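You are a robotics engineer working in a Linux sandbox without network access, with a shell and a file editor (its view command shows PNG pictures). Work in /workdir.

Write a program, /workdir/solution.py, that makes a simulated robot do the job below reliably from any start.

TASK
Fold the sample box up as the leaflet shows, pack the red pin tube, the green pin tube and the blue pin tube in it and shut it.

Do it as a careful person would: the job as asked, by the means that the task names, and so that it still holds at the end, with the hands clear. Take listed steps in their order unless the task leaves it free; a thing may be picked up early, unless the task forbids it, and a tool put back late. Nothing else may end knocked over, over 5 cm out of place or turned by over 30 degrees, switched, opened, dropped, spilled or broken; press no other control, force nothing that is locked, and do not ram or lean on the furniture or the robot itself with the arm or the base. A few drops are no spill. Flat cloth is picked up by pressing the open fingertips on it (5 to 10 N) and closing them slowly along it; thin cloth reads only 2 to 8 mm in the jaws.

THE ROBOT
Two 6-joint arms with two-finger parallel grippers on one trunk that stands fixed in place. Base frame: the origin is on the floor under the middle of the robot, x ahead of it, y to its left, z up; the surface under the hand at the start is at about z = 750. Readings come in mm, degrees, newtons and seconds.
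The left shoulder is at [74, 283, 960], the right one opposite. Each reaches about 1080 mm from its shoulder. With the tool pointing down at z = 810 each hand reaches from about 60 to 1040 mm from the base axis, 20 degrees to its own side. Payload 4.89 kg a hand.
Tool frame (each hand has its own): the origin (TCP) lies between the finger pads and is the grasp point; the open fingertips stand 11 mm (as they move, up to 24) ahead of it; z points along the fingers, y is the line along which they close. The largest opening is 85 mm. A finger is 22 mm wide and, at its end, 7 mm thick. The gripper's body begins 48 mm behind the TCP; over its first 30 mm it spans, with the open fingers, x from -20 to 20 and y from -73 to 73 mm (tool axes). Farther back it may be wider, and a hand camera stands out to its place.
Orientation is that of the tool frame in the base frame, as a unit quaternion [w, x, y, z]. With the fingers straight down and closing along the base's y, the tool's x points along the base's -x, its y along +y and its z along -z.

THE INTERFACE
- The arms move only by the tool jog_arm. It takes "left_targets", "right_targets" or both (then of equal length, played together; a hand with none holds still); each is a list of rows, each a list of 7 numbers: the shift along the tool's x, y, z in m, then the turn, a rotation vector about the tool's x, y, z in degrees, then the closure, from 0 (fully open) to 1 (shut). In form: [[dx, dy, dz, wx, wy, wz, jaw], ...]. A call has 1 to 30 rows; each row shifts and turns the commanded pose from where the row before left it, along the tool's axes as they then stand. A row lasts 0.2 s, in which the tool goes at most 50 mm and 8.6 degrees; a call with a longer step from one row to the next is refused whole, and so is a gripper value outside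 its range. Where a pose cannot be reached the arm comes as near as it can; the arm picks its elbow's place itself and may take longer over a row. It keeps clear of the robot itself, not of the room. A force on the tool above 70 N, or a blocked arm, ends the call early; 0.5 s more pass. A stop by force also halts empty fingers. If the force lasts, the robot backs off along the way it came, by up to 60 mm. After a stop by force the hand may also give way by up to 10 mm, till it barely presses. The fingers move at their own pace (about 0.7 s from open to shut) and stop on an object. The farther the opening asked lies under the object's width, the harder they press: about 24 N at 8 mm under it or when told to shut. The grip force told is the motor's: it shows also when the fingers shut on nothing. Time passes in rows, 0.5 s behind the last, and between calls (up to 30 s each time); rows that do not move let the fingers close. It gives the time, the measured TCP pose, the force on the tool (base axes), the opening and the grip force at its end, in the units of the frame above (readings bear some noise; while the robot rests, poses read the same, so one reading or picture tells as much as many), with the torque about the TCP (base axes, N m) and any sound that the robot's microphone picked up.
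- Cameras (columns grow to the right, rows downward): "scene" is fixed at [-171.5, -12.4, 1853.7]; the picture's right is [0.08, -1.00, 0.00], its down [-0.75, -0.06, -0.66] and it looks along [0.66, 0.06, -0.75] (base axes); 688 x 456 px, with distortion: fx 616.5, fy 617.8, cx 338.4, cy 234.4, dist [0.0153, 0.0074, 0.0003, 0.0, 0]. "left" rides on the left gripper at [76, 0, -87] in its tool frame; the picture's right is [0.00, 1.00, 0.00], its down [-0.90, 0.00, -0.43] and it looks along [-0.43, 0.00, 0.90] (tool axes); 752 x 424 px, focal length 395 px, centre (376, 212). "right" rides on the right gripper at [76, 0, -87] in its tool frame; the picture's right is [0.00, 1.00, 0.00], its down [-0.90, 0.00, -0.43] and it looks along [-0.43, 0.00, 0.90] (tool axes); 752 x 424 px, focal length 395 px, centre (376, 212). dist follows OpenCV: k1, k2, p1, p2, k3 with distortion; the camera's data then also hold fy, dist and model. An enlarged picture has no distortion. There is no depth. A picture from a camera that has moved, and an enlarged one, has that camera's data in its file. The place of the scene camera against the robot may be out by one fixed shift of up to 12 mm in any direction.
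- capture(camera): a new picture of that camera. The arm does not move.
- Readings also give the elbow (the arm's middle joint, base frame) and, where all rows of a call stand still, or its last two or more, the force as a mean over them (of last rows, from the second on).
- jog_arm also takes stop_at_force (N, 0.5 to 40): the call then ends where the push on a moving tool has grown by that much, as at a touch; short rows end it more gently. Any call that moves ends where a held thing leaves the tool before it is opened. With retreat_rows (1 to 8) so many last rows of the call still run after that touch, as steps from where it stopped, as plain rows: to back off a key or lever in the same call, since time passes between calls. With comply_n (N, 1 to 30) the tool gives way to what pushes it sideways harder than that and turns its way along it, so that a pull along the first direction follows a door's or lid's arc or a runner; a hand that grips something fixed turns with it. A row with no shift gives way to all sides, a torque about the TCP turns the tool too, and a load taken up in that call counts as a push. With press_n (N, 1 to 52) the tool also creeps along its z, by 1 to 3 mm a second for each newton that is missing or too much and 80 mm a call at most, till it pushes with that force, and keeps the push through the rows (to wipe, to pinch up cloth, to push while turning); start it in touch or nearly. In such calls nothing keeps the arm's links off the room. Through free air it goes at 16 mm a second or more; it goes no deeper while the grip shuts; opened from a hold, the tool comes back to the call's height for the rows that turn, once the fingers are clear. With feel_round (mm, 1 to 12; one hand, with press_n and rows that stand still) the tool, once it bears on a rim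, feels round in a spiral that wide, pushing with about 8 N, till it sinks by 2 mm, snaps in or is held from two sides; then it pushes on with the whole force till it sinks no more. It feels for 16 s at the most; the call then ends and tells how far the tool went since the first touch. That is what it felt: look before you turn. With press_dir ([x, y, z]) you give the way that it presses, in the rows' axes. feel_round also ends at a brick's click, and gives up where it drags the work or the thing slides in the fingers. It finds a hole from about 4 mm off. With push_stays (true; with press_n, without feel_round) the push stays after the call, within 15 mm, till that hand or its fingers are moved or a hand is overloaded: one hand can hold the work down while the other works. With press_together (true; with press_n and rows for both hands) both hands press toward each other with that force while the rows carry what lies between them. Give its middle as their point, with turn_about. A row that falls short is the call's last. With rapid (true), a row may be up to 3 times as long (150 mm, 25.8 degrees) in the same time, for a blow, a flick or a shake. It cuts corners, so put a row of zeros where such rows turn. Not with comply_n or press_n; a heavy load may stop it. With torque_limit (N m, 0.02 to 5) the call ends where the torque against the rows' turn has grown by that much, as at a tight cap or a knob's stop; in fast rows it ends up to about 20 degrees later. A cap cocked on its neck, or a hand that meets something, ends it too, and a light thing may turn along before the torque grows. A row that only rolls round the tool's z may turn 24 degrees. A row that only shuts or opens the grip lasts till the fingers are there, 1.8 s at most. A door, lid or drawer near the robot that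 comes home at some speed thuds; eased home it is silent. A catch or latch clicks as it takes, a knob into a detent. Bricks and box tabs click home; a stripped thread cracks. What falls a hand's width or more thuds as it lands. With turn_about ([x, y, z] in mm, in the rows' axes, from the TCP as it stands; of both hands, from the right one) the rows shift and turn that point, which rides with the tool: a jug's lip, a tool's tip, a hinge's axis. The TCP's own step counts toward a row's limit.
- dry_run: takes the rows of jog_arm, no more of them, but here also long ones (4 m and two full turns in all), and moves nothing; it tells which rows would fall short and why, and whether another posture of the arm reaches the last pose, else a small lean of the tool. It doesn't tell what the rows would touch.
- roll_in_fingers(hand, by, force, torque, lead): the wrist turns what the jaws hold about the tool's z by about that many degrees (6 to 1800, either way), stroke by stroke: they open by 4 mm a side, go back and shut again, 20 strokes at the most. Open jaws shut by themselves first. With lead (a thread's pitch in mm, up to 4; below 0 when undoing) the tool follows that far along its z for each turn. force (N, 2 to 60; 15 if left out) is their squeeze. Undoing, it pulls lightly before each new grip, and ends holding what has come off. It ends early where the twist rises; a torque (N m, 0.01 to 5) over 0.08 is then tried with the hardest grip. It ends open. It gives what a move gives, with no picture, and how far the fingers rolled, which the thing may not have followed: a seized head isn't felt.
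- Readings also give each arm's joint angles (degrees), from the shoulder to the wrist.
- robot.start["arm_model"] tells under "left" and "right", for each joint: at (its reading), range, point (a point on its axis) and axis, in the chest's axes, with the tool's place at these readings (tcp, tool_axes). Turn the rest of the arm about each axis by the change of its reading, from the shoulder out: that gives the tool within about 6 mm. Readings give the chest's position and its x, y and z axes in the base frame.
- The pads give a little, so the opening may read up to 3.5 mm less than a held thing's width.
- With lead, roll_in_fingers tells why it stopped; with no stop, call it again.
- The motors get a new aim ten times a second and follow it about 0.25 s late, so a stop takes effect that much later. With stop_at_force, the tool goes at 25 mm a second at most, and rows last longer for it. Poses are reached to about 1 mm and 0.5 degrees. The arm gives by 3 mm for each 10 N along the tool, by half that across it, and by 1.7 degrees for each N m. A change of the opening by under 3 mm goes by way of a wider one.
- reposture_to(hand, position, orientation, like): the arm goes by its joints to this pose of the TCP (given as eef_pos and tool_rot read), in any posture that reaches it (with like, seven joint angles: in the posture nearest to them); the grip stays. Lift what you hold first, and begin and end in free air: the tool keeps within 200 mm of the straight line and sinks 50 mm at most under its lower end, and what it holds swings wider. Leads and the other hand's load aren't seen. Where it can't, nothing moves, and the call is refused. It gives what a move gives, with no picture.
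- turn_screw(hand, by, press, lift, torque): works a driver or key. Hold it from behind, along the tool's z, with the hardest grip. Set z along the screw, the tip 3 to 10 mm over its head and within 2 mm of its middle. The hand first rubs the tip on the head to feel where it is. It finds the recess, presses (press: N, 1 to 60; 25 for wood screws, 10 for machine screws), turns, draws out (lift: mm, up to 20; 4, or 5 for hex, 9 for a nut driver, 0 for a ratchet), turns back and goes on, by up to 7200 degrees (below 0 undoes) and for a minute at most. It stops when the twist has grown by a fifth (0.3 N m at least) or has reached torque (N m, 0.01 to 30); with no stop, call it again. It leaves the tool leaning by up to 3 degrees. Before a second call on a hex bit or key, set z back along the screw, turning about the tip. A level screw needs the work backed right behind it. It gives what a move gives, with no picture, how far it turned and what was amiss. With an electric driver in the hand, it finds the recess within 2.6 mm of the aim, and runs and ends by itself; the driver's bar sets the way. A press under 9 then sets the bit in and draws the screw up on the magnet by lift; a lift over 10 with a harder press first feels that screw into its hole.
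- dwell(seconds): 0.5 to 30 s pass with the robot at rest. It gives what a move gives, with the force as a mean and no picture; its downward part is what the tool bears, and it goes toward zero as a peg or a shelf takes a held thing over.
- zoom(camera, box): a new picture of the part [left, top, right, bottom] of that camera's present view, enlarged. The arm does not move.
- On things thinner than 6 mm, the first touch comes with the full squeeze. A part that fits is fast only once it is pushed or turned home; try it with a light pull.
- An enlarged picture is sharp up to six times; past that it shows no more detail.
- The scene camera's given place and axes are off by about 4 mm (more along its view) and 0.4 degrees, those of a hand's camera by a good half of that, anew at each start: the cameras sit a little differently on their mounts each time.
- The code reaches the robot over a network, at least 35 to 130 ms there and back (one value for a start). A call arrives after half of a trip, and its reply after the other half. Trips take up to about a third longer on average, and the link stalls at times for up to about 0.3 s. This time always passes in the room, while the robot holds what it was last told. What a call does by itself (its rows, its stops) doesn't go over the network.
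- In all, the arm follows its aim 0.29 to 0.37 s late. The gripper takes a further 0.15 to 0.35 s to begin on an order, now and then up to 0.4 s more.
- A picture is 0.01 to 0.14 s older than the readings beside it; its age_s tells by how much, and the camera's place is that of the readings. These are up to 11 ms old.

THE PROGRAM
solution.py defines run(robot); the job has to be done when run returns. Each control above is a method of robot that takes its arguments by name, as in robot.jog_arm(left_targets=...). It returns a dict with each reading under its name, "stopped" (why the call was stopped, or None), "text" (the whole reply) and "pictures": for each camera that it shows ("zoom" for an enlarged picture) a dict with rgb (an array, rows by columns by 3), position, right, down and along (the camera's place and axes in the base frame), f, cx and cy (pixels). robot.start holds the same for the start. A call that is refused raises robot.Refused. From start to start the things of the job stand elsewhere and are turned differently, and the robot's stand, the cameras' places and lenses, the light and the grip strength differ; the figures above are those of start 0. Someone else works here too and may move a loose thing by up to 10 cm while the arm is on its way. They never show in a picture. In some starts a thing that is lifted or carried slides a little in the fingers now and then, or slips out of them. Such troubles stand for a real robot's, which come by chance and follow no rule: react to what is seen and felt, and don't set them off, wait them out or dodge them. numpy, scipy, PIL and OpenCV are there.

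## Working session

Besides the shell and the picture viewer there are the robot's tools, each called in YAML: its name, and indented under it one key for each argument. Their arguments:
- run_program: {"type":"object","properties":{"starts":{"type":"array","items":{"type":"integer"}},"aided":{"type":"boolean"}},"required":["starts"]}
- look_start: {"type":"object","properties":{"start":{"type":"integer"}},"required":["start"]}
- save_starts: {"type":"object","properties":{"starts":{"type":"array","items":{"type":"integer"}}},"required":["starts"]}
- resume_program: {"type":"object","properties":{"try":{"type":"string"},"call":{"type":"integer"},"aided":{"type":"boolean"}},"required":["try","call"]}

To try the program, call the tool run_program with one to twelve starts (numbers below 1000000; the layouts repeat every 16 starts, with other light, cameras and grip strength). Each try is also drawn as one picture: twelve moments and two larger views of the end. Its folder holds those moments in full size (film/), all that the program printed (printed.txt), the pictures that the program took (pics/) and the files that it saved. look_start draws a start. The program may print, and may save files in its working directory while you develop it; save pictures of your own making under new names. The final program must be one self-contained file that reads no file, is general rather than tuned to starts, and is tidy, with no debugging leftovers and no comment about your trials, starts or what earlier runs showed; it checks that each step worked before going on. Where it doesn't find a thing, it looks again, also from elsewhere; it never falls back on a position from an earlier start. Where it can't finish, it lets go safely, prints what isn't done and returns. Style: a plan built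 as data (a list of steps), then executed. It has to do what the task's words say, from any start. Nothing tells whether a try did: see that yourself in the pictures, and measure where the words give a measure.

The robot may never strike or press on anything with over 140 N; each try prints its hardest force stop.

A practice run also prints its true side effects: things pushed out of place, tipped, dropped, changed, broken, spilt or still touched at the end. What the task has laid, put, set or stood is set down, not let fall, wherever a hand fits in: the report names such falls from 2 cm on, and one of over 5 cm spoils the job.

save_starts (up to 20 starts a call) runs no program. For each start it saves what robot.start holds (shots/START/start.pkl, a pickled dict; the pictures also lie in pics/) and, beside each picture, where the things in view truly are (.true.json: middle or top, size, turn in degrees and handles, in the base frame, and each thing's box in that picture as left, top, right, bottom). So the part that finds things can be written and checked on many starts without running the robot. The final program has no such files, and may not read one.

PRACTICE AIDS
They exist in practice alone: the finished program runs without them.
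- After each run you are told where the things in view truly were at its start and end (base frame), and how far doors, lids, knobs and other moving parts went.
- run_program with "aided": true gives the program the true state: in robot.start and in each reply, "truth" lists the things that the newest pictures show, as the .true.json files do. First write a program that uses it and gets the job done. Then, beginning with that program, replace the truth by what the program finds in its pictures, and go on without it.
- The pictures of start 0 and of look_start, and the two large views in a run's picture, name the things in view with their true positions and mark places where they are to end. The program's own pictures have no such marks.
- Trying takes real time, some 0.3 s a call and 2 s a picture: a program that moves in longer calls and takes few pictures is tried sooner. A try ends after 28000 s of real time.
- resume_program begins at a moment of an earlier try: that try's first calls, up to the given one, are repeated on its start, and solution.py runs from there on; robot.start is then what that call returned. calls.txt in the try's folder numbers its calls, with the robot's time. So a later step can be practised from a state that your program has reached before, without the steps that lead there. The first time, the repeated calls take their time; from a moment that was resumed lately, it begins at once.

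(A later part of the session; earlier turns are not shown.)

run_program:
  starts: [0,1,2,3,4,10,12,15]
  aided: true

```text
start 0: the program ran to its end; ended at 81 s after 39 calls; force stops 0; side effects: none; picture: runs/034_start0/film.png
truly, at the start (base frame, mm): sample box middle [769.0, 74.0, 751.0], turned -62.0 degrees; red pin tube middle [454.0, -95.0, 760.0], turned 59.0 degrees; sample box inside top [771.0, 75.0, 753.0], turned -62.0 degrees; green pin tube middle [482.0, 82.0, 760.0], turned -156.0 degrees; blue pin tube middle [621.0, -139.0, 760.0], turned -85.0 degrees; sample box left back ear middle [781.0, 211.0, 751.0], turned to 0.0 degrees (shut 90.0, open 0.0); sample box left side middle [715.0, 176.0, 751.0], turned to 0.0 degrees (shut 90.0, open 0.0); sample box right front ear middle [756.0, -64.0, 751.0], turned to 0.0 degrees (shut 90.0, open 0.0); sample box left lid wing middle [851.0, 237.0, 751.0], turned to 0.0 degrees (shut 90.0, open 0.0); sample box inner wall middle [663.0, 17.0, 751.0], turned to 0.0 degrees (shut 90.0, open 0.0); sample box left front ear middle [647.0, 140.0, 751.0], turned to 0.0 degrees (shut 90.0, open 0.0); sample box wall top middle [683.0, 28.0, 751.0], turned to -0.0 degrees (shut 90.0, open 0.0); sample box front wall middle [702.0, 38.0, 751.0], turned to -0.0 degrees (shut 90.0, open 0.0); sample box back wall middle [836.0, 110.0, 751.0], turned to -0.0 degrees (shut 90.0, open 0.0); sample box right side middle [824.0, -28.0, 751.0], turned to 0.0 degrees (shut 90.0, open 0.0); sample box lid middle [898.0, 143.0, 751.0], turned to -0.0 degrees (shut 90.0, open 0.0)
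truly, at the end (base frame, mm): sample box middle [779.0, 117.0, 751.0], turned -39.0 degrees; red pin tube middle [454.0, -95.0, 760.0], turned 59.0 degrees; sample box inside top [780.0, 118.0, 753.0], turned -39.0 degrees; green pin tube middle [482.0, 82.0, 760.0], turned -156.0 degrees; blue pin tube middle [621.0, -139.0, 760.0], turned -85.0 degrees; leaflet middle [945.0, -104.0, 883.0], turned -140.0 degrees; sample box left back ear middle [737.0, 248.0, 752.0], turned to 0.0 degrees (shut 90.0, open 0.0); sample box left lid wing middle [791.0, 299.0, 752.0], turned to 0.2 degrees (shut 90.0, open 0.0); sample box right front ear middle [819.0, -15.0, 752.0], turned to 0.0 degrees (shut 90.0, open 0.0); sample box inner wall middle [703.0, 24.0, 752.0], turned to 0.0 degrees (shut 90.0, open 0.0); sample box wall top middle [717.0, 41.0, 752.0], turned to 0.0 degrees (shut 90.0, open 0.0); sample box front wall middle [731.0, 58.0, 752.0], turned to 0.1 degrees (shut 90.0, open 0.0); sample box left side middle [689.0, 190.0, 752.0], turned to 0.0 degrees (shut 90.0, open 0.0); sample box lid middle [871.0, 230.0, 752.0], turned to 0.2 degrees (shut 90.0, open 0.0); sample box back wall middle [827.0, 176.0, 752.0], turned to 0.0 degrees (shut 90.0, open 0.0); sample box right side middle [868.0, 44.0, 752.0], turned to 1.3 degrees (shut 90.0, open 0.0)
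truly, parts that move: sample box left back ear turns from 90 (shut) to 0 (open) degrees: 0 at the start, 0 to 0.5 on the way, 0 at the end; sample box left side turns from 90 (shut) to 0 (open) degrees: 0 at the start, 0 to 0.1 on the way, 0 at the end; sample box right front ear turns from 90 (shut) to 0 (open) degrees: 0 at the start, 0 to 0 on the way, 0 at the end; sample box left lid wing turns from 90 (shut) to 0 (open) degrees: 0 at the start, 0 to 0.2 on the way, 0.2 at the end; sample box inner wall turns from 90 (shut) to 0 (open) degrees: 0 at the start, 0 to 0 on the way, 0 at the end; sample box left front ear turns from 90 (shut) to 0 (open) degrees: 0 at the start, 0 to 0 on the way, 0 at the end; sample box wall top turns from 90 (shut) to 0 (open) degrees: -0 at the start, -0 to -0 on the way, 0 at the end; sample box front wall turns from 90 (shut) to 0 (open) degrees: -0 at the start, -0 to 0.1 on the way, 0.1 at the end

start 1: the program ran to its end; ended at 86 s after 39 calls; force stops 0; side effects: none; picture: runs/034_start1/film.png
truly, at the start (base frame, mm): sample box middle [801.0, 71.0, 751.0], turned -40.0 degrees; red pin tube middle [547.0, 14.0, 760.0], turned -136.0 degrees; sample box inside top [802.0, 72.0, 753.0], turned -40.0 degrees; green pin tube middle [614.0, -153.0, 760.0], turned 61.0 degrees; blue pin tube middle [589.0, -57.0, 760.0], turned -137.0 degrees; sample box left lid wing middle [817.0, 252.0, 751.0], turned to 0.0 degrees (shut 90.0, open 0.0); sample box left back ear middle [761.0, 203.0, 751.0], turned to 0.0 degrees (shut 90.0, open 0.0); sample box left side middle [712.0, 146.0, 751.0], turned to 0.0 degrees (shut 90.0, open 0.0); sample box inner wall middle [723.0, -21.0, 751.0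], turned to 0.0 degrees (shut 90.0, open 0.0); sample box lid middle [895.0, 182.0, 751.0], turned to -0.0 degrees (shut 90.0, open 0.0); sample box back wall middle [850.0, 128.0, 751.0], turned to -0.0 degrees (shut 90.0, open 0.0); leaflet middle [937.0, -124.0, 883.0], turned -137.0 degrees; sample box left front ear middle [663.0, 87.0, 751.0], turned to 0.0 degrees (shut 90.0, open 0.0); sample box lid flap middle [938.0, 232.0, 751.0], turned to 0.0 degrees (shut 90.0, open 0.0); sample box wall top middle [737.0, -4.0, 751.0], turned to -0.0 degrees (shut 90.0, open 0.0); sample box right front ear middle [839.0, -63.0, 751.0], turned to 0.0 degrees (shut 90.0, open 0.0)
truly, at the end (base frame, mm): sample box middle [792.0, 117.0, 752.0], turned -25.0 degrees; red pin tube middle [547.0, 14.0, 760.0], turned -136.0 degrees; sample box inside top [793.0, 118.0, 753.0], turned -25.0 degrees; green pin tube middle [614.0, -153.0, 760.0], turned 61.0 degrees; blue pin tube middle [589.0, -57.0, 760.0], turned -137.0 degrees; leaflet middle [940.0, -126.0, 883.0], turned -137.0 degrees; sample box left lid wing middle [760.0, 296.0, 752.0], turned to 0.5 degrees (shut 90.0, open 0.0); sample box inner wall middle [741.0, 8.0, 752.0], turned to -0.0 degrees (shut 90.0, open 0.0); sample box wall top middle [750.0, 28.0, 752.0], turned to -0.0 degrees (shut 90.0, open 0.0); sample box left back ear middle [719.0, 234.0, 752.0], turned to 0.1 degrees (shut 90.0, open 0.0); sample box front wall middle [760.0, 48.0, 752.0], turned to 0.3 degrees (shut 90.0, open 0.0); sample box lid middle [854.0, 249.0, 752.0], turned to 0.1 degrees (shut 90.0, open 0.0); sample box right front ear middle [864.0, -2.0, 752.0], turned to 0.4 degrees (shut 90.0, open 0.0); sample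 box back wall middle [824.0, 185.0, 752.0], turned to -0.1 degrees (shut 90.0, open 0.0); sample box lid flap middle [882.0, 309.0, 752.0], turned to 0.4 degrees (shut 90.0, open 0.0); sample box left side middle [687.0, 166.0, 752.0], turned to 0.1 degrees (shut 90.0, open 0.0)
truly, parts that move: sample box left lid wing turns from 90 (shut) to 0 (open) degrees: 0 at the start, 0 to 0.5 on the way, 0.5 at the end; sample box left back ear turns from 90 (shut) to 0 (open) degrees: 0 at the start, 0 to 0.1 on the way, 0.1 at the end; sample box left side turns from 90 (shut) to 0 (open) degrees: 0 at the start, 0 to 0.1 on the way, 0.1 at the end; sample box inner wall turns from 90 (shut) to 0 (open) degrees: 0 at the start, 0 to 0 on the way, -0 at the end; sample box lid turns from 90 (shut) to 0 (open) degrees: -0 at the start, -0 to 0.1 on the way, 0.1 at the end; sample box back wall turns from 90 (shut) to 0 (open) degrees: -0 at the start, -0.1 to -0 on the way, -0.1 at the end; sample box left front ear turns from 90 (shut) to 0 (open) degrees: 0 at the start, 0 to 0 on the way, 0 at the end; sample box lid flap turns from 90 (shut) to 0 (open) degrees: 0 at the start, 0 to 0.4 on the way, 0.4 at the end

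start 2: the program ran to its end; ended at 67 s after 32 calls; force stops 0; side effects: none; picture: runs/034_start2/film.png
truly, at the start (base frame, mm): sample box middle [774.0, 191.0, 751.0], turned -92.0 degrees; red pin tube middle [644.0, -185.0, 760.0], turned -102.0 degrees; sample box inside top [776.0, 191.0, 753.0], turned -92.0 degrees; green pin tube middle [721.0, -77.0, 760.0], turned -87.0 degrees; blue pin tube middle [833.0, -149.0, 760.0], turned 14.0 degrees; sample box inner wall middle [654.0, 195.0, 751.0], turned to 0.0 degrees (shut 90.0, open 0.0); sample box wall top middle [676.0, 194.0, 751.0], turned to -0.0 degrees (shut 90.0, open 0.0); sample box front wall middle [698.0, 194.0, 751.0], turned to -0.0 degrees (shut 90.0, open 0.0); sample box left front ear middle [701.0, 309.0, 751.0], turned to 0.0 degrees (shut 90.0, open 0.0); sample box right front ear middle [693.0, 78.0, 751.0], turned to 0.0 degrees (shut 90.0, open 0.0); sample box left side middle [778.0, 307.0, 751.0], turned to 0.0 degrees (shut 90.0, open 0.0); sample box right side middle [770.0, 76.0, 751.0], turned to 0.0 degrees (shut 90.0, open 0.0); sample box back wall middle [850.0, 189.0, 751.0], turned to -0.0 degrees (shut 90.0, open 0.0); sample box left back ear middle [853.0, 304.0, 751.0], turned to 0.0 degrees (shut 90.0, open 0.0)
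truly, at the end (base frame, mm): sample box middle [738.0, 226.0, 751.0], turned -92.0 degrees; red pin tube middle [644.0, -185.0, 760.0], turned -102.0 degrees; sample box inside top [740.0, 226.0, 753.0], turned -92.0 degrees; green pin tube middle [721.0, -77.0, 760.0], turned -87.0 degrees; blue pin tube middle [833.0, -149.0, 760.0], turned 14.0 degrees; sample box left side middle [743.0, 341.0, 752.0], turned to 0.1 degrees (shut 90.0, open 0.0); sample box right side middle [733.0, 110.0, 752.0], turned to 0.1 degrees (shut 90.0, open 0.0); sample box right back ear middle [808.0, 108.0, 752.0], turned to 0.1 degrees (shut 90.0, open 0.0); sample box left back ear middle [818.0, 338.0, 752.0], turned to 0.5 degrees (shut 90.0, open 0.0); sample box left front ear middle [666.0, 344.0, 752.0], turned to -0.0 degrees (shut 90.0, open 0.0); sample box right front ear middle [657.0, 114.0, 752.0], turned to 0.0 degrees (shut 90.0, open 0.0); sample box right lid wing middle [882.0, 114.0, 752.0], turned to 0.0 degrees (shut 90.0, open 0.0); sample box left lid wing middle [891.0, 325.0, 752.0], turned to 0.0 degrees (shut 90.0, open 0.0); sample box back wall middle [814.0, 223.0, 752.0], turned to 0.0 degrees (shut 90.0, open 0.0); sample box front wall middle [662.0, 229.0, 752.0], turned to -0.0 degrees (shut 90.0, open 0.0); sample box wall top middle [640.0, 230.0, 752.0], turned to -0.0 degrees (shut 90.0, open 0.0)
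truly, parts that move: sample box inner wall turns from 90 (shut) to 0 (open) degrees: 0 at the start, 0 to 0 on the way, -0 at the end; sample box wall top turns from 90 (shut) to 0 (open) degrees: -0 at the start, -0 to -0 on the way, -0 at the end; sample box front wall turns from 90 (shut) to 0 (open) degrees: -0 at the start, -0 to -0 on the way, -0 at the end; sample box left front ear turns from 90 (shut) to 0 (open) degrees: 0 at the start, 0 to 0 on the way, -0 at the end; sample box right front ear turns from 90 (shut) to 0 (open) degrees: 0 at the start, 0 to 0 on the way, 0 at the end; sample box left side turns from 90 (shut) to 0 (open) degrees: 0 at the start, 0 to 0.1 on the way, 0.1 at the end; sample box right side turns from 90 (shut) to 0 (open) degrees: 0 at the start, 0 to 0.1 on the way, 0.1 at the end; sample box back wall turns from 90 (shut) to 0 (open) degrees: -0 at the start, -0 to 0.2 on the way, 0 at the end

start 3: the program ran to its end; ended at 81 s after 39 calls; force stops 0; side effects: none; picture: runs/034_start3/film.png
truly, at the start (base frame, mm): sample box middle [769.0, 234.0, 751.0], turned 62.0 degrees; red pin tube middle [628.0, -8.0, 760.0], turned 48.0 degrees; sample box inside top [767.0, 235.0, 753.0], turned 62.0 degrees; green pin tube middle [490.0, -59.0, 760.0], turned -59.0 degrees; blue pin tube middle [438.0, 95.0, 760.0], turned -150.0 degrees; leaflet middle [827.0, -80.0, 883.0], turned -139.0 degrees; sample box right lid wing middle [689.0, 398.0, 751.0], turned to 0.0 degrees (shut 90.0, open 0.0); sample box lid flap middle [582.0, 335.0, 751.0], turned to -0.0 degrees (shut 90.0, open 0.0); sample box lid middle [640.0, 304.0, 751.0], turned to -0.0 degrees (shut 90.0, open 0.0);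 sample box right back ear middle [758.0, 371.0, 751.0], turned to 0.0 degrees (shut 90.0, open 0.0); sample box back wall middle [702.0, 270.0, 751.0], turned to -0.0 degrees (shut 90.0, open 0.0); sample box left lid wing middle [588.0, 212.0, 751.0], turned to 0.0 degrees (shut 90.0, open 0.0); sample box left side middle [714.0, 132.0, 751.0], turned to 0.0 degrees (shut 90.0, open 0.0); sample box left front ear middle [781.0, 96.0, 751.0], turned to 0.0 degrees (shut 90.0, open 0.0); sample box right side middle [824.0, 335.0, 751.0], turned to 0.0 degrees (shut 90.0, open 0.0); sample box left back ear middle [648.0, 168.0, 751.0], turned to 0.0 degrees (shut 90.0, open 0.0)
truly, at the end (base frame, mm): sample box middle [697.0, 312.0, 752.0], turned 96.0 degrees; red pin tube middle [628.0, -8.0, 760.0], turned 48.0 degrees; sample box inside top [696.0, 311.0, 753.0], turned 96.0 degrees; green pin tube middle [490.0, -59.0, 760.0], turned -59.0 degrees; blue pin tube middle [438.0, 95.0, 760.0], turned -150.0 degrees; sample box right back ear middle [611.0, 419.0, 752.0], turned to 0.3 degrees (shut 90.0, open 0.0); sample box left back ear middle [634.0, 189.0, 752.0], turned to 0.5 degrees (shut 90.0, open 0.0); sample box right side middle [686.0, 427.0, 752.0], turned to 0.3 degrees (shut 90.0, open 0.0); sample box left lid wing middle [560.0, 192.0, 752.0], turned to 0.1 degrees (shut 90.0, open 0.0); sample box right lid wing middle [539.0, 402.0, 752.0], turned to 0.0 degrees (shut 90.0, open 0.0); sample box left side middle [709.0, 196.0, 752.0], turned to 0.2 degrees (shut 90.0, open 0.0); sample box right front ear middle [762.0, 434.0, 752.0], turned to -0.0 degrees (shut 90.0, open 0.0); sample box back wall middle [622.0, 304.0, 752.0], turned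 to -0.0 degrees (shut 90.0, open 0.0); sample box lid middle [552.0, 297.0, 752.0], turned to -0.0 degrees (shut 90.0, open 0.0); sample box left front ear middle [785.0, 204.0, 752.0], turned to -0.0 degrees (shut 90.0, open 0.0); sample box front wall middle [773.0, 319.0, 752.0], turned to 0.2 degrees (shut 90.0, open 0.0)
truly, parts that move: sample box right lid wing turns from 90 (shut) to 0 (open) degrees: 0 at the start, 0 to 0.1 on the way, 0 at the end; sample box lid flap turns from 90 (shut) to 0 (open) degrees: -0 at the start, -0 to -0 on the way, -0 at the end; sample box lid turns from 90 (shut) to 0 (open) degrees: -0 at the start, -0 to -0 on the way, -0 at the end; sample box right back ear turns from 90 (shut) to 0 (open) degrees: 0 at the start, 0 to 0.3 on the way, 0.3 at the end; sample box back wall turns from 90 (shut) to 0 (open) degrees: -0 at the start, -0 to 0.2 on the way, -0 at the end; sample box left lid wing turns from 90 (shut) to 0 (open) degrees: 0 at the start, 0 to 0.1 on the way, 0.1 at the end; sample box left side turns from 90 (shut) to 0 (open) degrees: 0 at the start, 0 to 0.2 on the way, 0.2 at the end; sample box left front ear turns from 90 (shut) to 0 (open) degrees: 0 at the start, 0 to 0 on the way, -0 at the end

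start 4: the program ran to its end; ended at 84 s after 39 calls; force stops 0; side effects: none; picture: runs/034_start4/film.png
truly, at the start (base frame, mm): sample box middle [830.0, 74.0, 751.0], turned 42.0 degrees; red pin tube middle [544.0, -13.0, 760.0], turned -76.0 degrees; sample box inside top [829.0, 75.0, 753.0], turned 42.0 degrees; green pin tube middle [695.0, -208.0, 760.0], turned 88.0 degrees; blue pin tube middle [659.0, -96.0, 760.0], turned -127.0 degrees; sample box lid flap middle [688.0, 232.0, 751.0], turned to 0.0 degrees (shut 90.0, open 0.0); sample box left lid wing middle [652.0, 113.0, 751.0], turned to 0.0 degrees (shut 90.0, open 0.0); sample box lid middle [732.0, 182.0, 751.0], turned to -0.0 degrees (shut 90.0, open 0.0); sample box left back ear middle [694.0, 52.0, 751.0], turned to 0.0 degrees (shut 90.0, open 0.0); sample box right lid wing middle [809.0, 255.0, 751.0], turned to 0.0 degrees (shut 90.0, open 0.0); sample box back wall middle [779.0, 130.0, 751.0], turned to -0.0 degrees (shut 90.0, open 0.0); sample box left side middle [744.0, -4.0, 751.0], turned to 0.0 degrees (shut 90.0, open 0.0); sample box left front ear middle [795.0, -61.0, 751.0], turned to 0.0 degrees (shut 90.0, open 0.0); sample box right back ear middle [866.0, 206.0, 751.0], turned to 0.0 degrees (shut 90.0, open 0.0)
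truly, at the end (base frame, mm): sample box middle [815.0, 128.0, 751.0], turned 53.0 degrees; red pin tube middle [544.0, -13.0, 760.0], turned -76.0 degrees; sample box inside top [814.0, 129.0, 753.0], turned 53.0 degrees; green pin tube middle [695.0, -208.0, 760.0], turned 88.0 degrees; blue pin tube middle [659.0, -96.0, 760.0], turned -127.0 degrees; sample box right lid wing middle [759.0, 302.0, 752.0], turned to 0.2 degrees (shut 90.0, open 0.0); sample box left side middle [746.0, 36.0, 752.0], turned to 0.1 degrees (shut 90.0, open 0.0); sample box left front ear middle [808.0, -10.0, 752.0], turned to 0.0 degrees (shut 90.0, open 0.0); sample box lid middle [698.0, 216.0, 752.0], turned to -0.0 degrees (shut 90.0, open 0.0); sample box lid flap middle [645.0, 255.0, 752.0], turned to 0.0 degrees (shut 90.0, open 0.0); sample box left back ear middle [686.0, 80.0, 752.0], turned to 0.1 degrees (shut 90.0, open 0.0); sample box right back ear middle [824.0, 266.0, 752.0], turned to 0.1 degrees (shut 90.0, open 0.0); sample box back wall middle [755.0, 174.0, 752.0], turned to 0.0 degrees (shut 90.0, open 0.0); sample box left lid wing middle [633.0, 132.0, 752.0], turned to 0.2 degrees (shut 90.0, open 0.0); sample box front wall middle [876.0, 83.0, 752.0], turned to 0.0 degrees (shut 90.0, open 0.0); sample box right side middle [884.0, 221.0, 752.0], turned to 0.1 degrees (shut 90.0, open 0.0)
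truly, parts that move: sample box lid flap turns from 90 (shut) to 0 (open) degrees: 0 at the start, 0 to 0 on the way, 0 at the end; sample box left lid wing turns from 90 (shut) to 0 (open) degrees: 0 at the start, 0 to 0.2 on the way, 0.2 at the end; sample box lid turns from 90 (shut) to 0 (open) degrees: -0 at the start, -0 to 0.2 on the way, -0 at the end; sample box left back ear turns from 90 (shut) to 0 (open) degrees: 0 at the start, 0 to 0.1 on the way, 0.1 at the end; sample box right lid wing turns from 90 (shut) to 0 (open) degrees: 0 at the start, 0 to 0.2 on the way, 0.2 at the end; sample box back wall turns from 90 (shut) to 0 (open) degrees: -0 at the start, -0 to -0 on the way, 0 at the end; sample box left side turns from 90 (shut) to 0 (open) degrees: 0 at the start, 0 to 0.1 on the way, 0.1 at the end; sample box left front ear turns from 90 (shut) to 0 (open) degrees: 0 at the start, 0 to 0 on the way, 0 at the end

start 10: the program ran to its end; ended at 67 s after 32 calls; force stops 0; side effects: none; picture: runs/034_start10/film.png
truly, at the start (base frame, mm): sample box middle [832.0, 193.0, 751.0], turned 125.0 degrees; sample box inside top [831.0, 192.0, 753.0], turned 125.0 degrees; green pin tube middle [563.0, -91.0, 760.0], turned 65.0 degrees; blue pin tube middle [686.0, -136.0, 760.0], turned 73.0 degrees; sample box right lid wing middle [650.0, 193.0, 751.0], turned to 0.0 degrees (shut 90.0, open 0.0); sample box right back ear middle [704.0, 243.0, 751.0], turned to 0.0 degrees (shut 90.0, open 0.0); leaflet middle [877.0, -191.0, 883.0], turned -134.0 degrees; sample box right side middle [765.0, 287.0, 751.0], turned to 0.0 degrees (shut 90.0, open 0.0); sample box lid middle [713.0, 108.0, 751.0], turned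 to -0.0 degrees (shut 90.0, open 0.0); sample box lid flap middle [659.0, 70.0, 751.0], turned to 0.0 degrees (shut 90.0, open 0.0); sample box left lid wing middle [772.0, 21.0, 751.0], turned to 0.0 degrees (shut 90.0, open 0.0); sample box back wall middle [771.0, 149.0, 751.0], turned to -0.0 degrees (shut 90.0, open 0.0); sample box right front ear middle [828.0, 331.0, 751.0], turned to 0.0 degrees (shut 90.0, open 0.0); sample box left back ear middle [838.0, 55.0, 751.0], turned to 0.0 degrees (shut 90.0, open 0.0); sample box front wall middle [894.0, 237.0, 751.0], turned to -0.0 degrees (shut 90.0, open 0.0); sample box wall top middle [912.0, 250.0, 751.0], turned to -0.0 degrees (shut 90.0, open 0.0)
truly, at the end (base frame, mm): sample box middle [828.0, 222.0, 751.0], turned 129.0 degrees; sample box inside top [827.0, 221.0, 753.0], turned 129.0 degrees; blue pin tube middle [686.0, -136.0, 760.0], turned 73.0 degrees; sample box right side middle [756.0, 312.0, 752.0], turned to 0.3 degrees (shut 90.0, open 0.0); sample box left lid wing middle [779.0, 47.0, 752.0], turned to 0.4 degrees (shut 90.0, open 0.0); sample box right front ear middle [815.0, 360.0, 752.0], turned to 0.0 degrees (shut 90.0, open 0.0); sample box right back ear middle [697.0, 265.0, 752.0], turned to 0.2 degrees (shut 90.0, open 0.0); sample box lid flap middle [663.0, 89.0, 752.0], turned to 0.1 degrees (shut 90.0, open 0.0); sample box lid middle [714.0, 131.0, 752.0], turned to -0.0 degrees (shut 90.0, open 0.0); sample box left back ear middle [842.0, 86.0, 752.0], turned to 0.3 degrees (shut 90.0, open 0.0); sample box back wall middle [769.0, 175.0, 752.0], turned to 0.0 degrees (shut 90.0, open 0.0); leaflet middle [877.0, -191.0, 883.0], turned -134.0 degrees; sample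 box right lid wing middle [646.0, 211.0, 752.0], turned to 0.4 degrees (shut 90.0, open 0.0); sample box front wall middle [887.0, 270.0, 752.0], turned to 0.2 degrees (shut 90.0, open 0.0); sample box wall top middle [905.0, 284.0, 752.0], turned to -0.0 degrees (shut 90.0, open 0.0); sample box inner wall middle [922.0, 298.0, 752.0], turned to -0.0 degrees (shut 90.0, open 0.0)
truly, parts that move: sample box right lid wing turns from 90 (shut) to 0 (open) degrees: 0 at the start, 0 to 0.4 on the way, 0.4 at the end; sample box right back ear turns from 90 (shut) to 0 (open) degrees: 0 at the start, 0 to 0.2 on the way, 0.2 at the end; sample box right side turns from 90 (shut) to 0 (open) degrees: 0 at the start, 0 to 0.3 on the way, 0.3 at the end; sample box lid turns from 90 (shut) to 0 (open) degrees: -0 at the start, -0 to -0 on the way, -0 at the end; sample box lid flap turns from 90 (shut) to 0 (open) degrees: 0 at the start, 0 to 0.1 on the way, 0.1 at the end; sample box left lid wing turns from 90 (shut) to 0 (open) degrees: 0 at the start, 0 to 0.4 on the way, 0.4 at the end; sample box back wall turns from 90 (shut) to 0 (open) degrees: -0 at the start, -0 to -0 on the way, 0 at the end; sample box right front ear turns from 90 (shut) to 0 (open) degrees: 0 at the start, 0 to 0 on the way, 0 at the end

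start 12: the program ran to its end; ended at 84 s after 39 calls; force stops 0; side effects: none; picture: runs/034_start12/film.png
truly, at the start (base frame, mm): sample box middle [848.0, 16.0, 751.0], turned 55.0 degrees; red pin tube middle [555.0, -78.0, 760.0], turned -167.0 degrees; sample box inside top [847.0, 17.0, 753.0], turned 55.0 degrees; green pin tube middle [656.0, -109.0, 760.0], turned -126.0 degrees; blue pin tube middle [741.0, -221.0, 760.0], turned -38.0 degrees; sample box lid flap middle [674.0, 138.0, 751.0], turned to 0.0 degrees (shut 90.0, open 0.0); sample box left lid wing middle [666.0, 15.0, 751.0], turned to 0.0 degrees (shut 90.0, open 0.0); sample box lid middle [729.0, 100.0, 751.0], turned to -0.0 degrees (shut 90.0, open 0.0); sample box left back ear middle [721.0, -36.0, 751.0], turned to 0.0 degrees (shut 90.0, open 0.0); sample box right lid wing middle [787.0, 188.0, 751.0], turned to 0.0 degrees (shut 90.0, open 0.0); sample box back wall middle [786.0, 59.0, 751.0], turned to -0.0 degrees (shut 90.0, open 0.0); sample box right back ear middle [853.0, 153.0, 751.0], turned to 0.0 degrees (shut 90.0, open 0.0); sample box left side middle [782.0, -79.0, 751.0], turned to 0.0 degrees (shut 90.0, open 0.0); sample box left front ear middle [845.0, -123.0, 751.0], turned to 0.0 degrees (shut 90.0, open 0.0); sample box right side middle [915.0, 110.0, 751.0], turned to 0.0 degrees (shut 90.0, open 0.0)
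truly, at the end (base frame, mm): sample box middle [803.0, 86.0, 752.0], turned 77.0 degrees; red pin tube middle [555.0, -78.0, 760.0], turned -167.0 degrees; sample box inside top [801.0, 86.0, 753.0], turned 77.0 degrees; green pin tube middle [656.0, -109.0, 760.0], turned -126.0 degrees; blue pin tube middle [741.0, -221.0, 760.0], turned -38.0 degrees; sample box right back ear middle [756.0, 215.0, 752.0], turned to 0.4 degrees (shut 90.0, open 0.0); sample box right lid wing middle [682.0, 222.0, 752.0], turned to 0.5 degrees (shut 90.0, open 0.0); sample box left back ear middle [704.0, -10.0, 752.0], turned to 0.3 degrees (shut 90.0, open 0.0); sample box left side middle [777.0, -27.0, 752.0], turned to 0.3 degrees (shut 90.0, open 0.0); sample box right side middle [829.0, 198.0, 752.0], turned to 0.2 degrees (shut 90.0, open 0.0); sample box lid middle [660.0, 119.0, 752.0], turned to 0.0 degrees (shut 90.0, open 0.0); sample box back wall middle [729.0, 103.0, 752.0], turned to -0.0 degrees (shut 90.0, open 0.0); sample box left lid wing middle [634.0, 16.0, 752.0], turned to 0.2 degrees (shut 90.0, open 0.0); sample box left front ear middle [852.0, -44.0, 752.0], turned to 0.0 degrees (shut 90.0, open 0.0); sample box lid flap middle [596.0, 133.0, 752.0], turned to -0.0 degrees (shut 90.0, open 0.0); sample box right front ear middle [904.0, 181.0, 752.0], turned to 0.0 degrees (shut 90.0, open 0.0)
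truly, parts that move: sample box lid flap turns from 90 (shut) to 0 (open) degrees: 0 at the start, 0 to 0 on the way, -0 at the end; sample box left lid wing turns from 90 (shut) to 0 (open) degrees: 0 at the start, 0 to 0.2 on the way, 0.2 at the end; sample box lid turns from 90 (shut) to 0 (open) degrees: -0 at the start, -0 to 0.4 on the way, 0 at the end; sample box left back ear turns from 90 (shut) to 0 (open) degrees: 0 at the start, 0 to 0.3 on the way, 0.3 at the end; sample box right lid wing turns from 90 (shut) to 0 (open) degrees: 0 at the start, 0 to 0.5 on the way, 0.5 at the end; sample box back wall turns from 90 (shut) to 0 (open) degrees: -0 at the start, -0 to 0.2 on the way, -0 at the end; sample box right back ear turns from 90 (shut) to 0 (open) degrees: 0 at the start, 0 to 0.4 on the way, 0.4 at the end; sample box left side turns from 90 (shut) to 0 (open) degrees: 0 at the start, 0 to 0.3 on the way, 0.3 at the end

start 15: the program ran to its end; ended at 84 s after 39 calls; force stops 0; side effects: none; picture: runs/034_start15/film.png
truly, at the start (base frame, mm): sample box middle [775.0, 149.0, 751.0], turned 172.0 degrees; red pin tube middle [469.0, 25.0, 760.0], turned 87.0 degrees; sample box inside top [775.0, 147.0, 753.0], turned 172.0 degrees; green pin tube middle [625.0, -206.0, 760.0], turned -75.0 degrees; blue pin tube middle [514.0, -59.0, 760.0], turned -131.0 degrees; sample box right front ear middle [671.0, 241.0, 751.0], turned to 0.0 degrees (shut 90.0, open 0.0); sample box right side middle [661.0, 165.0, 751.0], turned to 0.0 degrees (shut 90.0, open 0.0); sample box right back ear middle [651.0, 90.0, 751.0], turned to 0.0 degrees (shut 90.0, open 0.0); sample box right lid wing middle [650.0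, 16.0, 751.0], turned to 0.0 degrees (shut 90.0, open 0.0); sample box lid flap middle [746.0, -61.0, 751.0], turned to 0.0 degrees (shut 90.0, open 0.0); sample box front wall middle [786.0, 224.0, 751.0], turned to -0.0 degrees (shut 90.0, open 0.0); sample box wall top middle [789.0, 246.0, 751.0], turned to -0.0 degrees (shut 90.0, open 0.0); sample box inner wall middle [792.0, 268.0, 751.0], turned to 0.0 degrees (shut 90.0, open 0.0); sample box back wall middle [765.0, 74.0, 751.0], turned to -0.0 degrees (shut 90.0, open 0.0); sample box lid middle [755.0, 4.0, 751.0], turned to -0.0 degrees (shut 90.0, open 0.0); leaflet middle [984.0, -89.0, 883.0], turned -135.0 degrees
truly, at the end (base frame, mm): sample box middle [759.0, 196.0, 752.0], turned -168.0 degrees; red pin tube middle [469.0, 25.0, 760.0], turned 87.0 degrees; sample box inside top [759.0, 194.0, 753.0], turned -168.0 degrees; green pin tube middle [625.0, -206.0, 760.0], turned -75.0 degrees; blue pin tube middle [514.0, -59.0, 760.0], turned -131.0 degrees; sample box wall top middle [738.0, 292.0, 752.0], turned to -0.0 degrees (shut 90.0, open 0.0); sample box inner wall middle [733.0, 313.0, 752.0], turned to -0.0 degrees (shut 90.0, open 0.0); sample box front wall middle [743.0, 270.0, 752.0], turned to 0.1 degrees (shut 90.0, open 0.0); sample box right lid wing middle [687.0, 28.0, 752.0], turned to 0.4 degrees (shut 90.0, open 0.0); sample box right front ear middle [630.0, 246.0, 752.0], turned to 0.1 degrees (shut 90.0, open 0.0); sample box lid flap middle [804.0, -12.0, 752.0], turned to 0.3 degrees (shut 90.0, open 0.0); sample box lid middle [790.0, 53.0, 752.0], turned to 0.0 degrees (shut 90.0, open 0.0); sample box right back ear middle [662.0, 98.0, 752.0], turned to 0.0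 degrees (shut 90.0, open 0.0); sample box right side middle [646.0, 171.0, 752.0], turned to 0.2 degrees (shut 90.0, open 0.0); sample box left front ear middle [855.0, 295.0, 752.0], turned to 0.1 degrees (shut 90.0, open 0.0); sample box back wall middle [775.0, 122.0, 752.0], turned to -0.1 degrees (shut 90.0, open 0.0)
truly, parts that move: sample box right front ear turns from 90 (shut) to 0 (open) degrees: 0 at the start, 0 to 0.1 on the way, 0.1 at the end; sample box right side turns from 90 (shut) to 0 (open) degrees: 0 at the start, 0 to 0.2 on the way, 0.2 at the end; sample box right back ear turns from 90 (shut) to 0 (open) degrees: 0 at the start, 0 to 0 on the way, 0 at the end; sample box right lid wing turns from 90 (shut) to 0 (open) degrees: 0 at the start, 0 to 0.4 on the way, 0.4 at the end; sample box lid flap turns from 90 (shut) to 0 (open) degrees: 0 at the start, 0 to 0.3 on the way, 0.3 at the end; sample box front wall turns from 90 (shut) to 0 (open) degrees: -0 at the start, -0 to 0.1 on the way, 0.1 at the end; sample box wall top turns from 90 (shut) to 0 (open) degrees: -0 at the start, -0 to -0 on the way, -0 at the end; sample box inner wall turns from 90 (shut) to 0 (open) degrees: 0 at the start, 0 to 0 on the way, -0 at the end
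```

```bash
cd /workdir; for d in $(ls -d runs/* | tail -8); do echo $d; grep -E "RESULT|margin" $d/log.txt | tr '\n' ' ' | sed -E 's/([0-9]\.[0-9])[0-9]+/\1/g'; echo; done; cat $d/log.txt | head -40
```

```text
runs/034_start0
margin 58.1 clear 108.3 RESULT 40 25 10 got [-6.1 22.7] 17.9 margin 58.0 clear 106.0 RESULT -40 25 5 got [ 7.9 13.3] -10.0 margin 25.5 clear 46.5 RESULT 40 0 10 got [-2.7 20.1] 14.9 
runs/034_start1
margin 58.2 clear 106.4 RESULT 40 25 10 got [-9.2 20.3] 15.9 margin 58.1 clear 104.4 RESULT -40 25 5 got [-4.  12.6] -14.0 margin 16.2 clear 46.5 RESULT 40 0 10 got [-5.3 19.1] 13.0 
runs/034_start10
margin 57.6 clear 100.0 RESULT 40 25 10 got [-3.4 18.7] 14.9 margin 57.7 clear 97.8 RESULT -40 25 5 got [1.2 7.9] -11.0 margin -0.2 clear 46.5 
runs/034_start12
margin 58.5 clear 113.9 RESULT 40 25 10 got [-21.   21.5] 23.9 margin 58.1 clear 112.6 RESULT -40 25 5 got [-13.3  13.6] -20.9 margin 78.0 clear 46.5 RESULT 40 0 10 got [-17.4  19.9] 18.9 
runs/034_start15
margin 57.7 clear 108.6 RESULT 40 25 10 got [-3.8 18.9] 14.9 margin 57.6 clear 106.5 RESULT -40 25 5 got [1.3 8.7] -9.0 margin 58.7 clear 46.5 RESULT 40 0 10 got [ 1.4 19.9] 14.0 
runs/034_start2
margin 57.7 clear 96.8 RESULT 40 25 10 got [-17.7  20. ] 26.0 margin 57.7 clear 94.9 RESULT -40 25 5 got [-18.3  15. ] -26.0 margin -7.8 clear 46.5 
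runs/034_start3
margin 56.5 clear 91.0 RESULT 40 25 10 got [-31.   19.1] 29.0 margin 56.5 clear 89.1 RESULT -40 25 5 got [-16.6  14.6] -23.9 margin 21.3 clear 38.1 RESULT 40 0 10 got [-29.2  19.7] 29.0 
runs/034_start4
margin 58.0 clear 107.2 RESULT 40 25 10 got [-10.1  21.2] 17.0 margin 57.9 clear 105.2 RESULT -40 25 5 got [-8.  11.8] -15.0 margin 42.1 clear 46.5 RESULT 40 0 10 got [-2.5 14.9] 8.9 
left 78 [-0.5 -0.4 -0.3] None
right 78 [-0.6 -0.7  0.8] None
right 78 [ 0.4 -0.8 -1.3] None
left 76 [1.3 0.6 0.7] None
left 72 [-1.2  0.1 -0.8] None
left 78 [ 0.  -0.3  0.4] None
right 48 [ 1.2  0.9 -1.6] None
right 48 [-0.9  0.7  1.4] None
right 53 [0.2 0.2 0.1] None
left 53 [-0.5  0.6 -0.7] None
right 53 [ 0.  -0.7  0.1] None
margin 58.047293233122645 clear 107.28011496093444
left 59 [ 0.5  0.1 -1.9] None
right 60 [-0.7 -0.7  0.6] None
[array([ 6.1, -2. , 10.1]), array([-6.3, -2.7, 16.5])]
[array([ 5. ,  1.8, 10.3]), array([-6.8, -5.9, 17.8])]
left 53 [ 0.1 -0.5  2.5] None
right 53 [ 0.9  1.8 -1.8] None
RESULT 40 25 10 got [-10.1  21.2] 17.0
margin 57.90675524589252 clear 105.22837162334599
left 58 [ 2.2 -0.1 -1.6] None
right 59 [-0.3 -0.   0.1] None
[array([-2.3, -1.9,  7. ]), array([ 2.4, -0.1,  3.8])]
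[array([-2.7,  0. ,  6.4]), array([ 1.2, -0.5,  3.2])]
left 53 [-2.4 -1.4  2.5] None
right 53 [-0.6 -0.   0.9] None
RESULT -40 25 5 got [-8.  11.8] -15.000000000000005
margin 42.182448872743066 clear 46.55103307227212
left 78 [ 1.3  0.3 -2. ] None
right 74 [ 1.3 -2.4  1.9] None
[array([ 7.7, -1.7, 13.6]), array([-10.7,  -3.1,  23.1])]
[array([ 7.8,  0.8, 17.4]), array([-7.8, -7.9, 22.1])]
left 53 [-0.5  0.5  0.8] None
right 53 [ 1.2  2.3 -1.2] None
RESULT 40 0 10 got [-2.5 14.9] 8.999999999999995
```

```bash
cd /workdir; python3 - <<'E'
import pickle,cv2,numpy as np
ims=[]
for s,idx in ((2,range(8)),(10,range(8)),(3,(0,1)),(12,(0,1)),(0,(0,1)),(15,(0,1))):
    P=pickle.load(open(f'runs/034_start{s}/pics.pkl','rb'))
    ims+=[cv2.resize(P[i]['rgb'][:,:,::-1],(450,254),interpolation=cv2.INTER_AREA) for i in idx]
cv2.imwrite('dev/v.png',np.vstack([np.hstack(ims[i:i+4]) for i in range(0,24,4)]))
E
```

```text
(no output)
```

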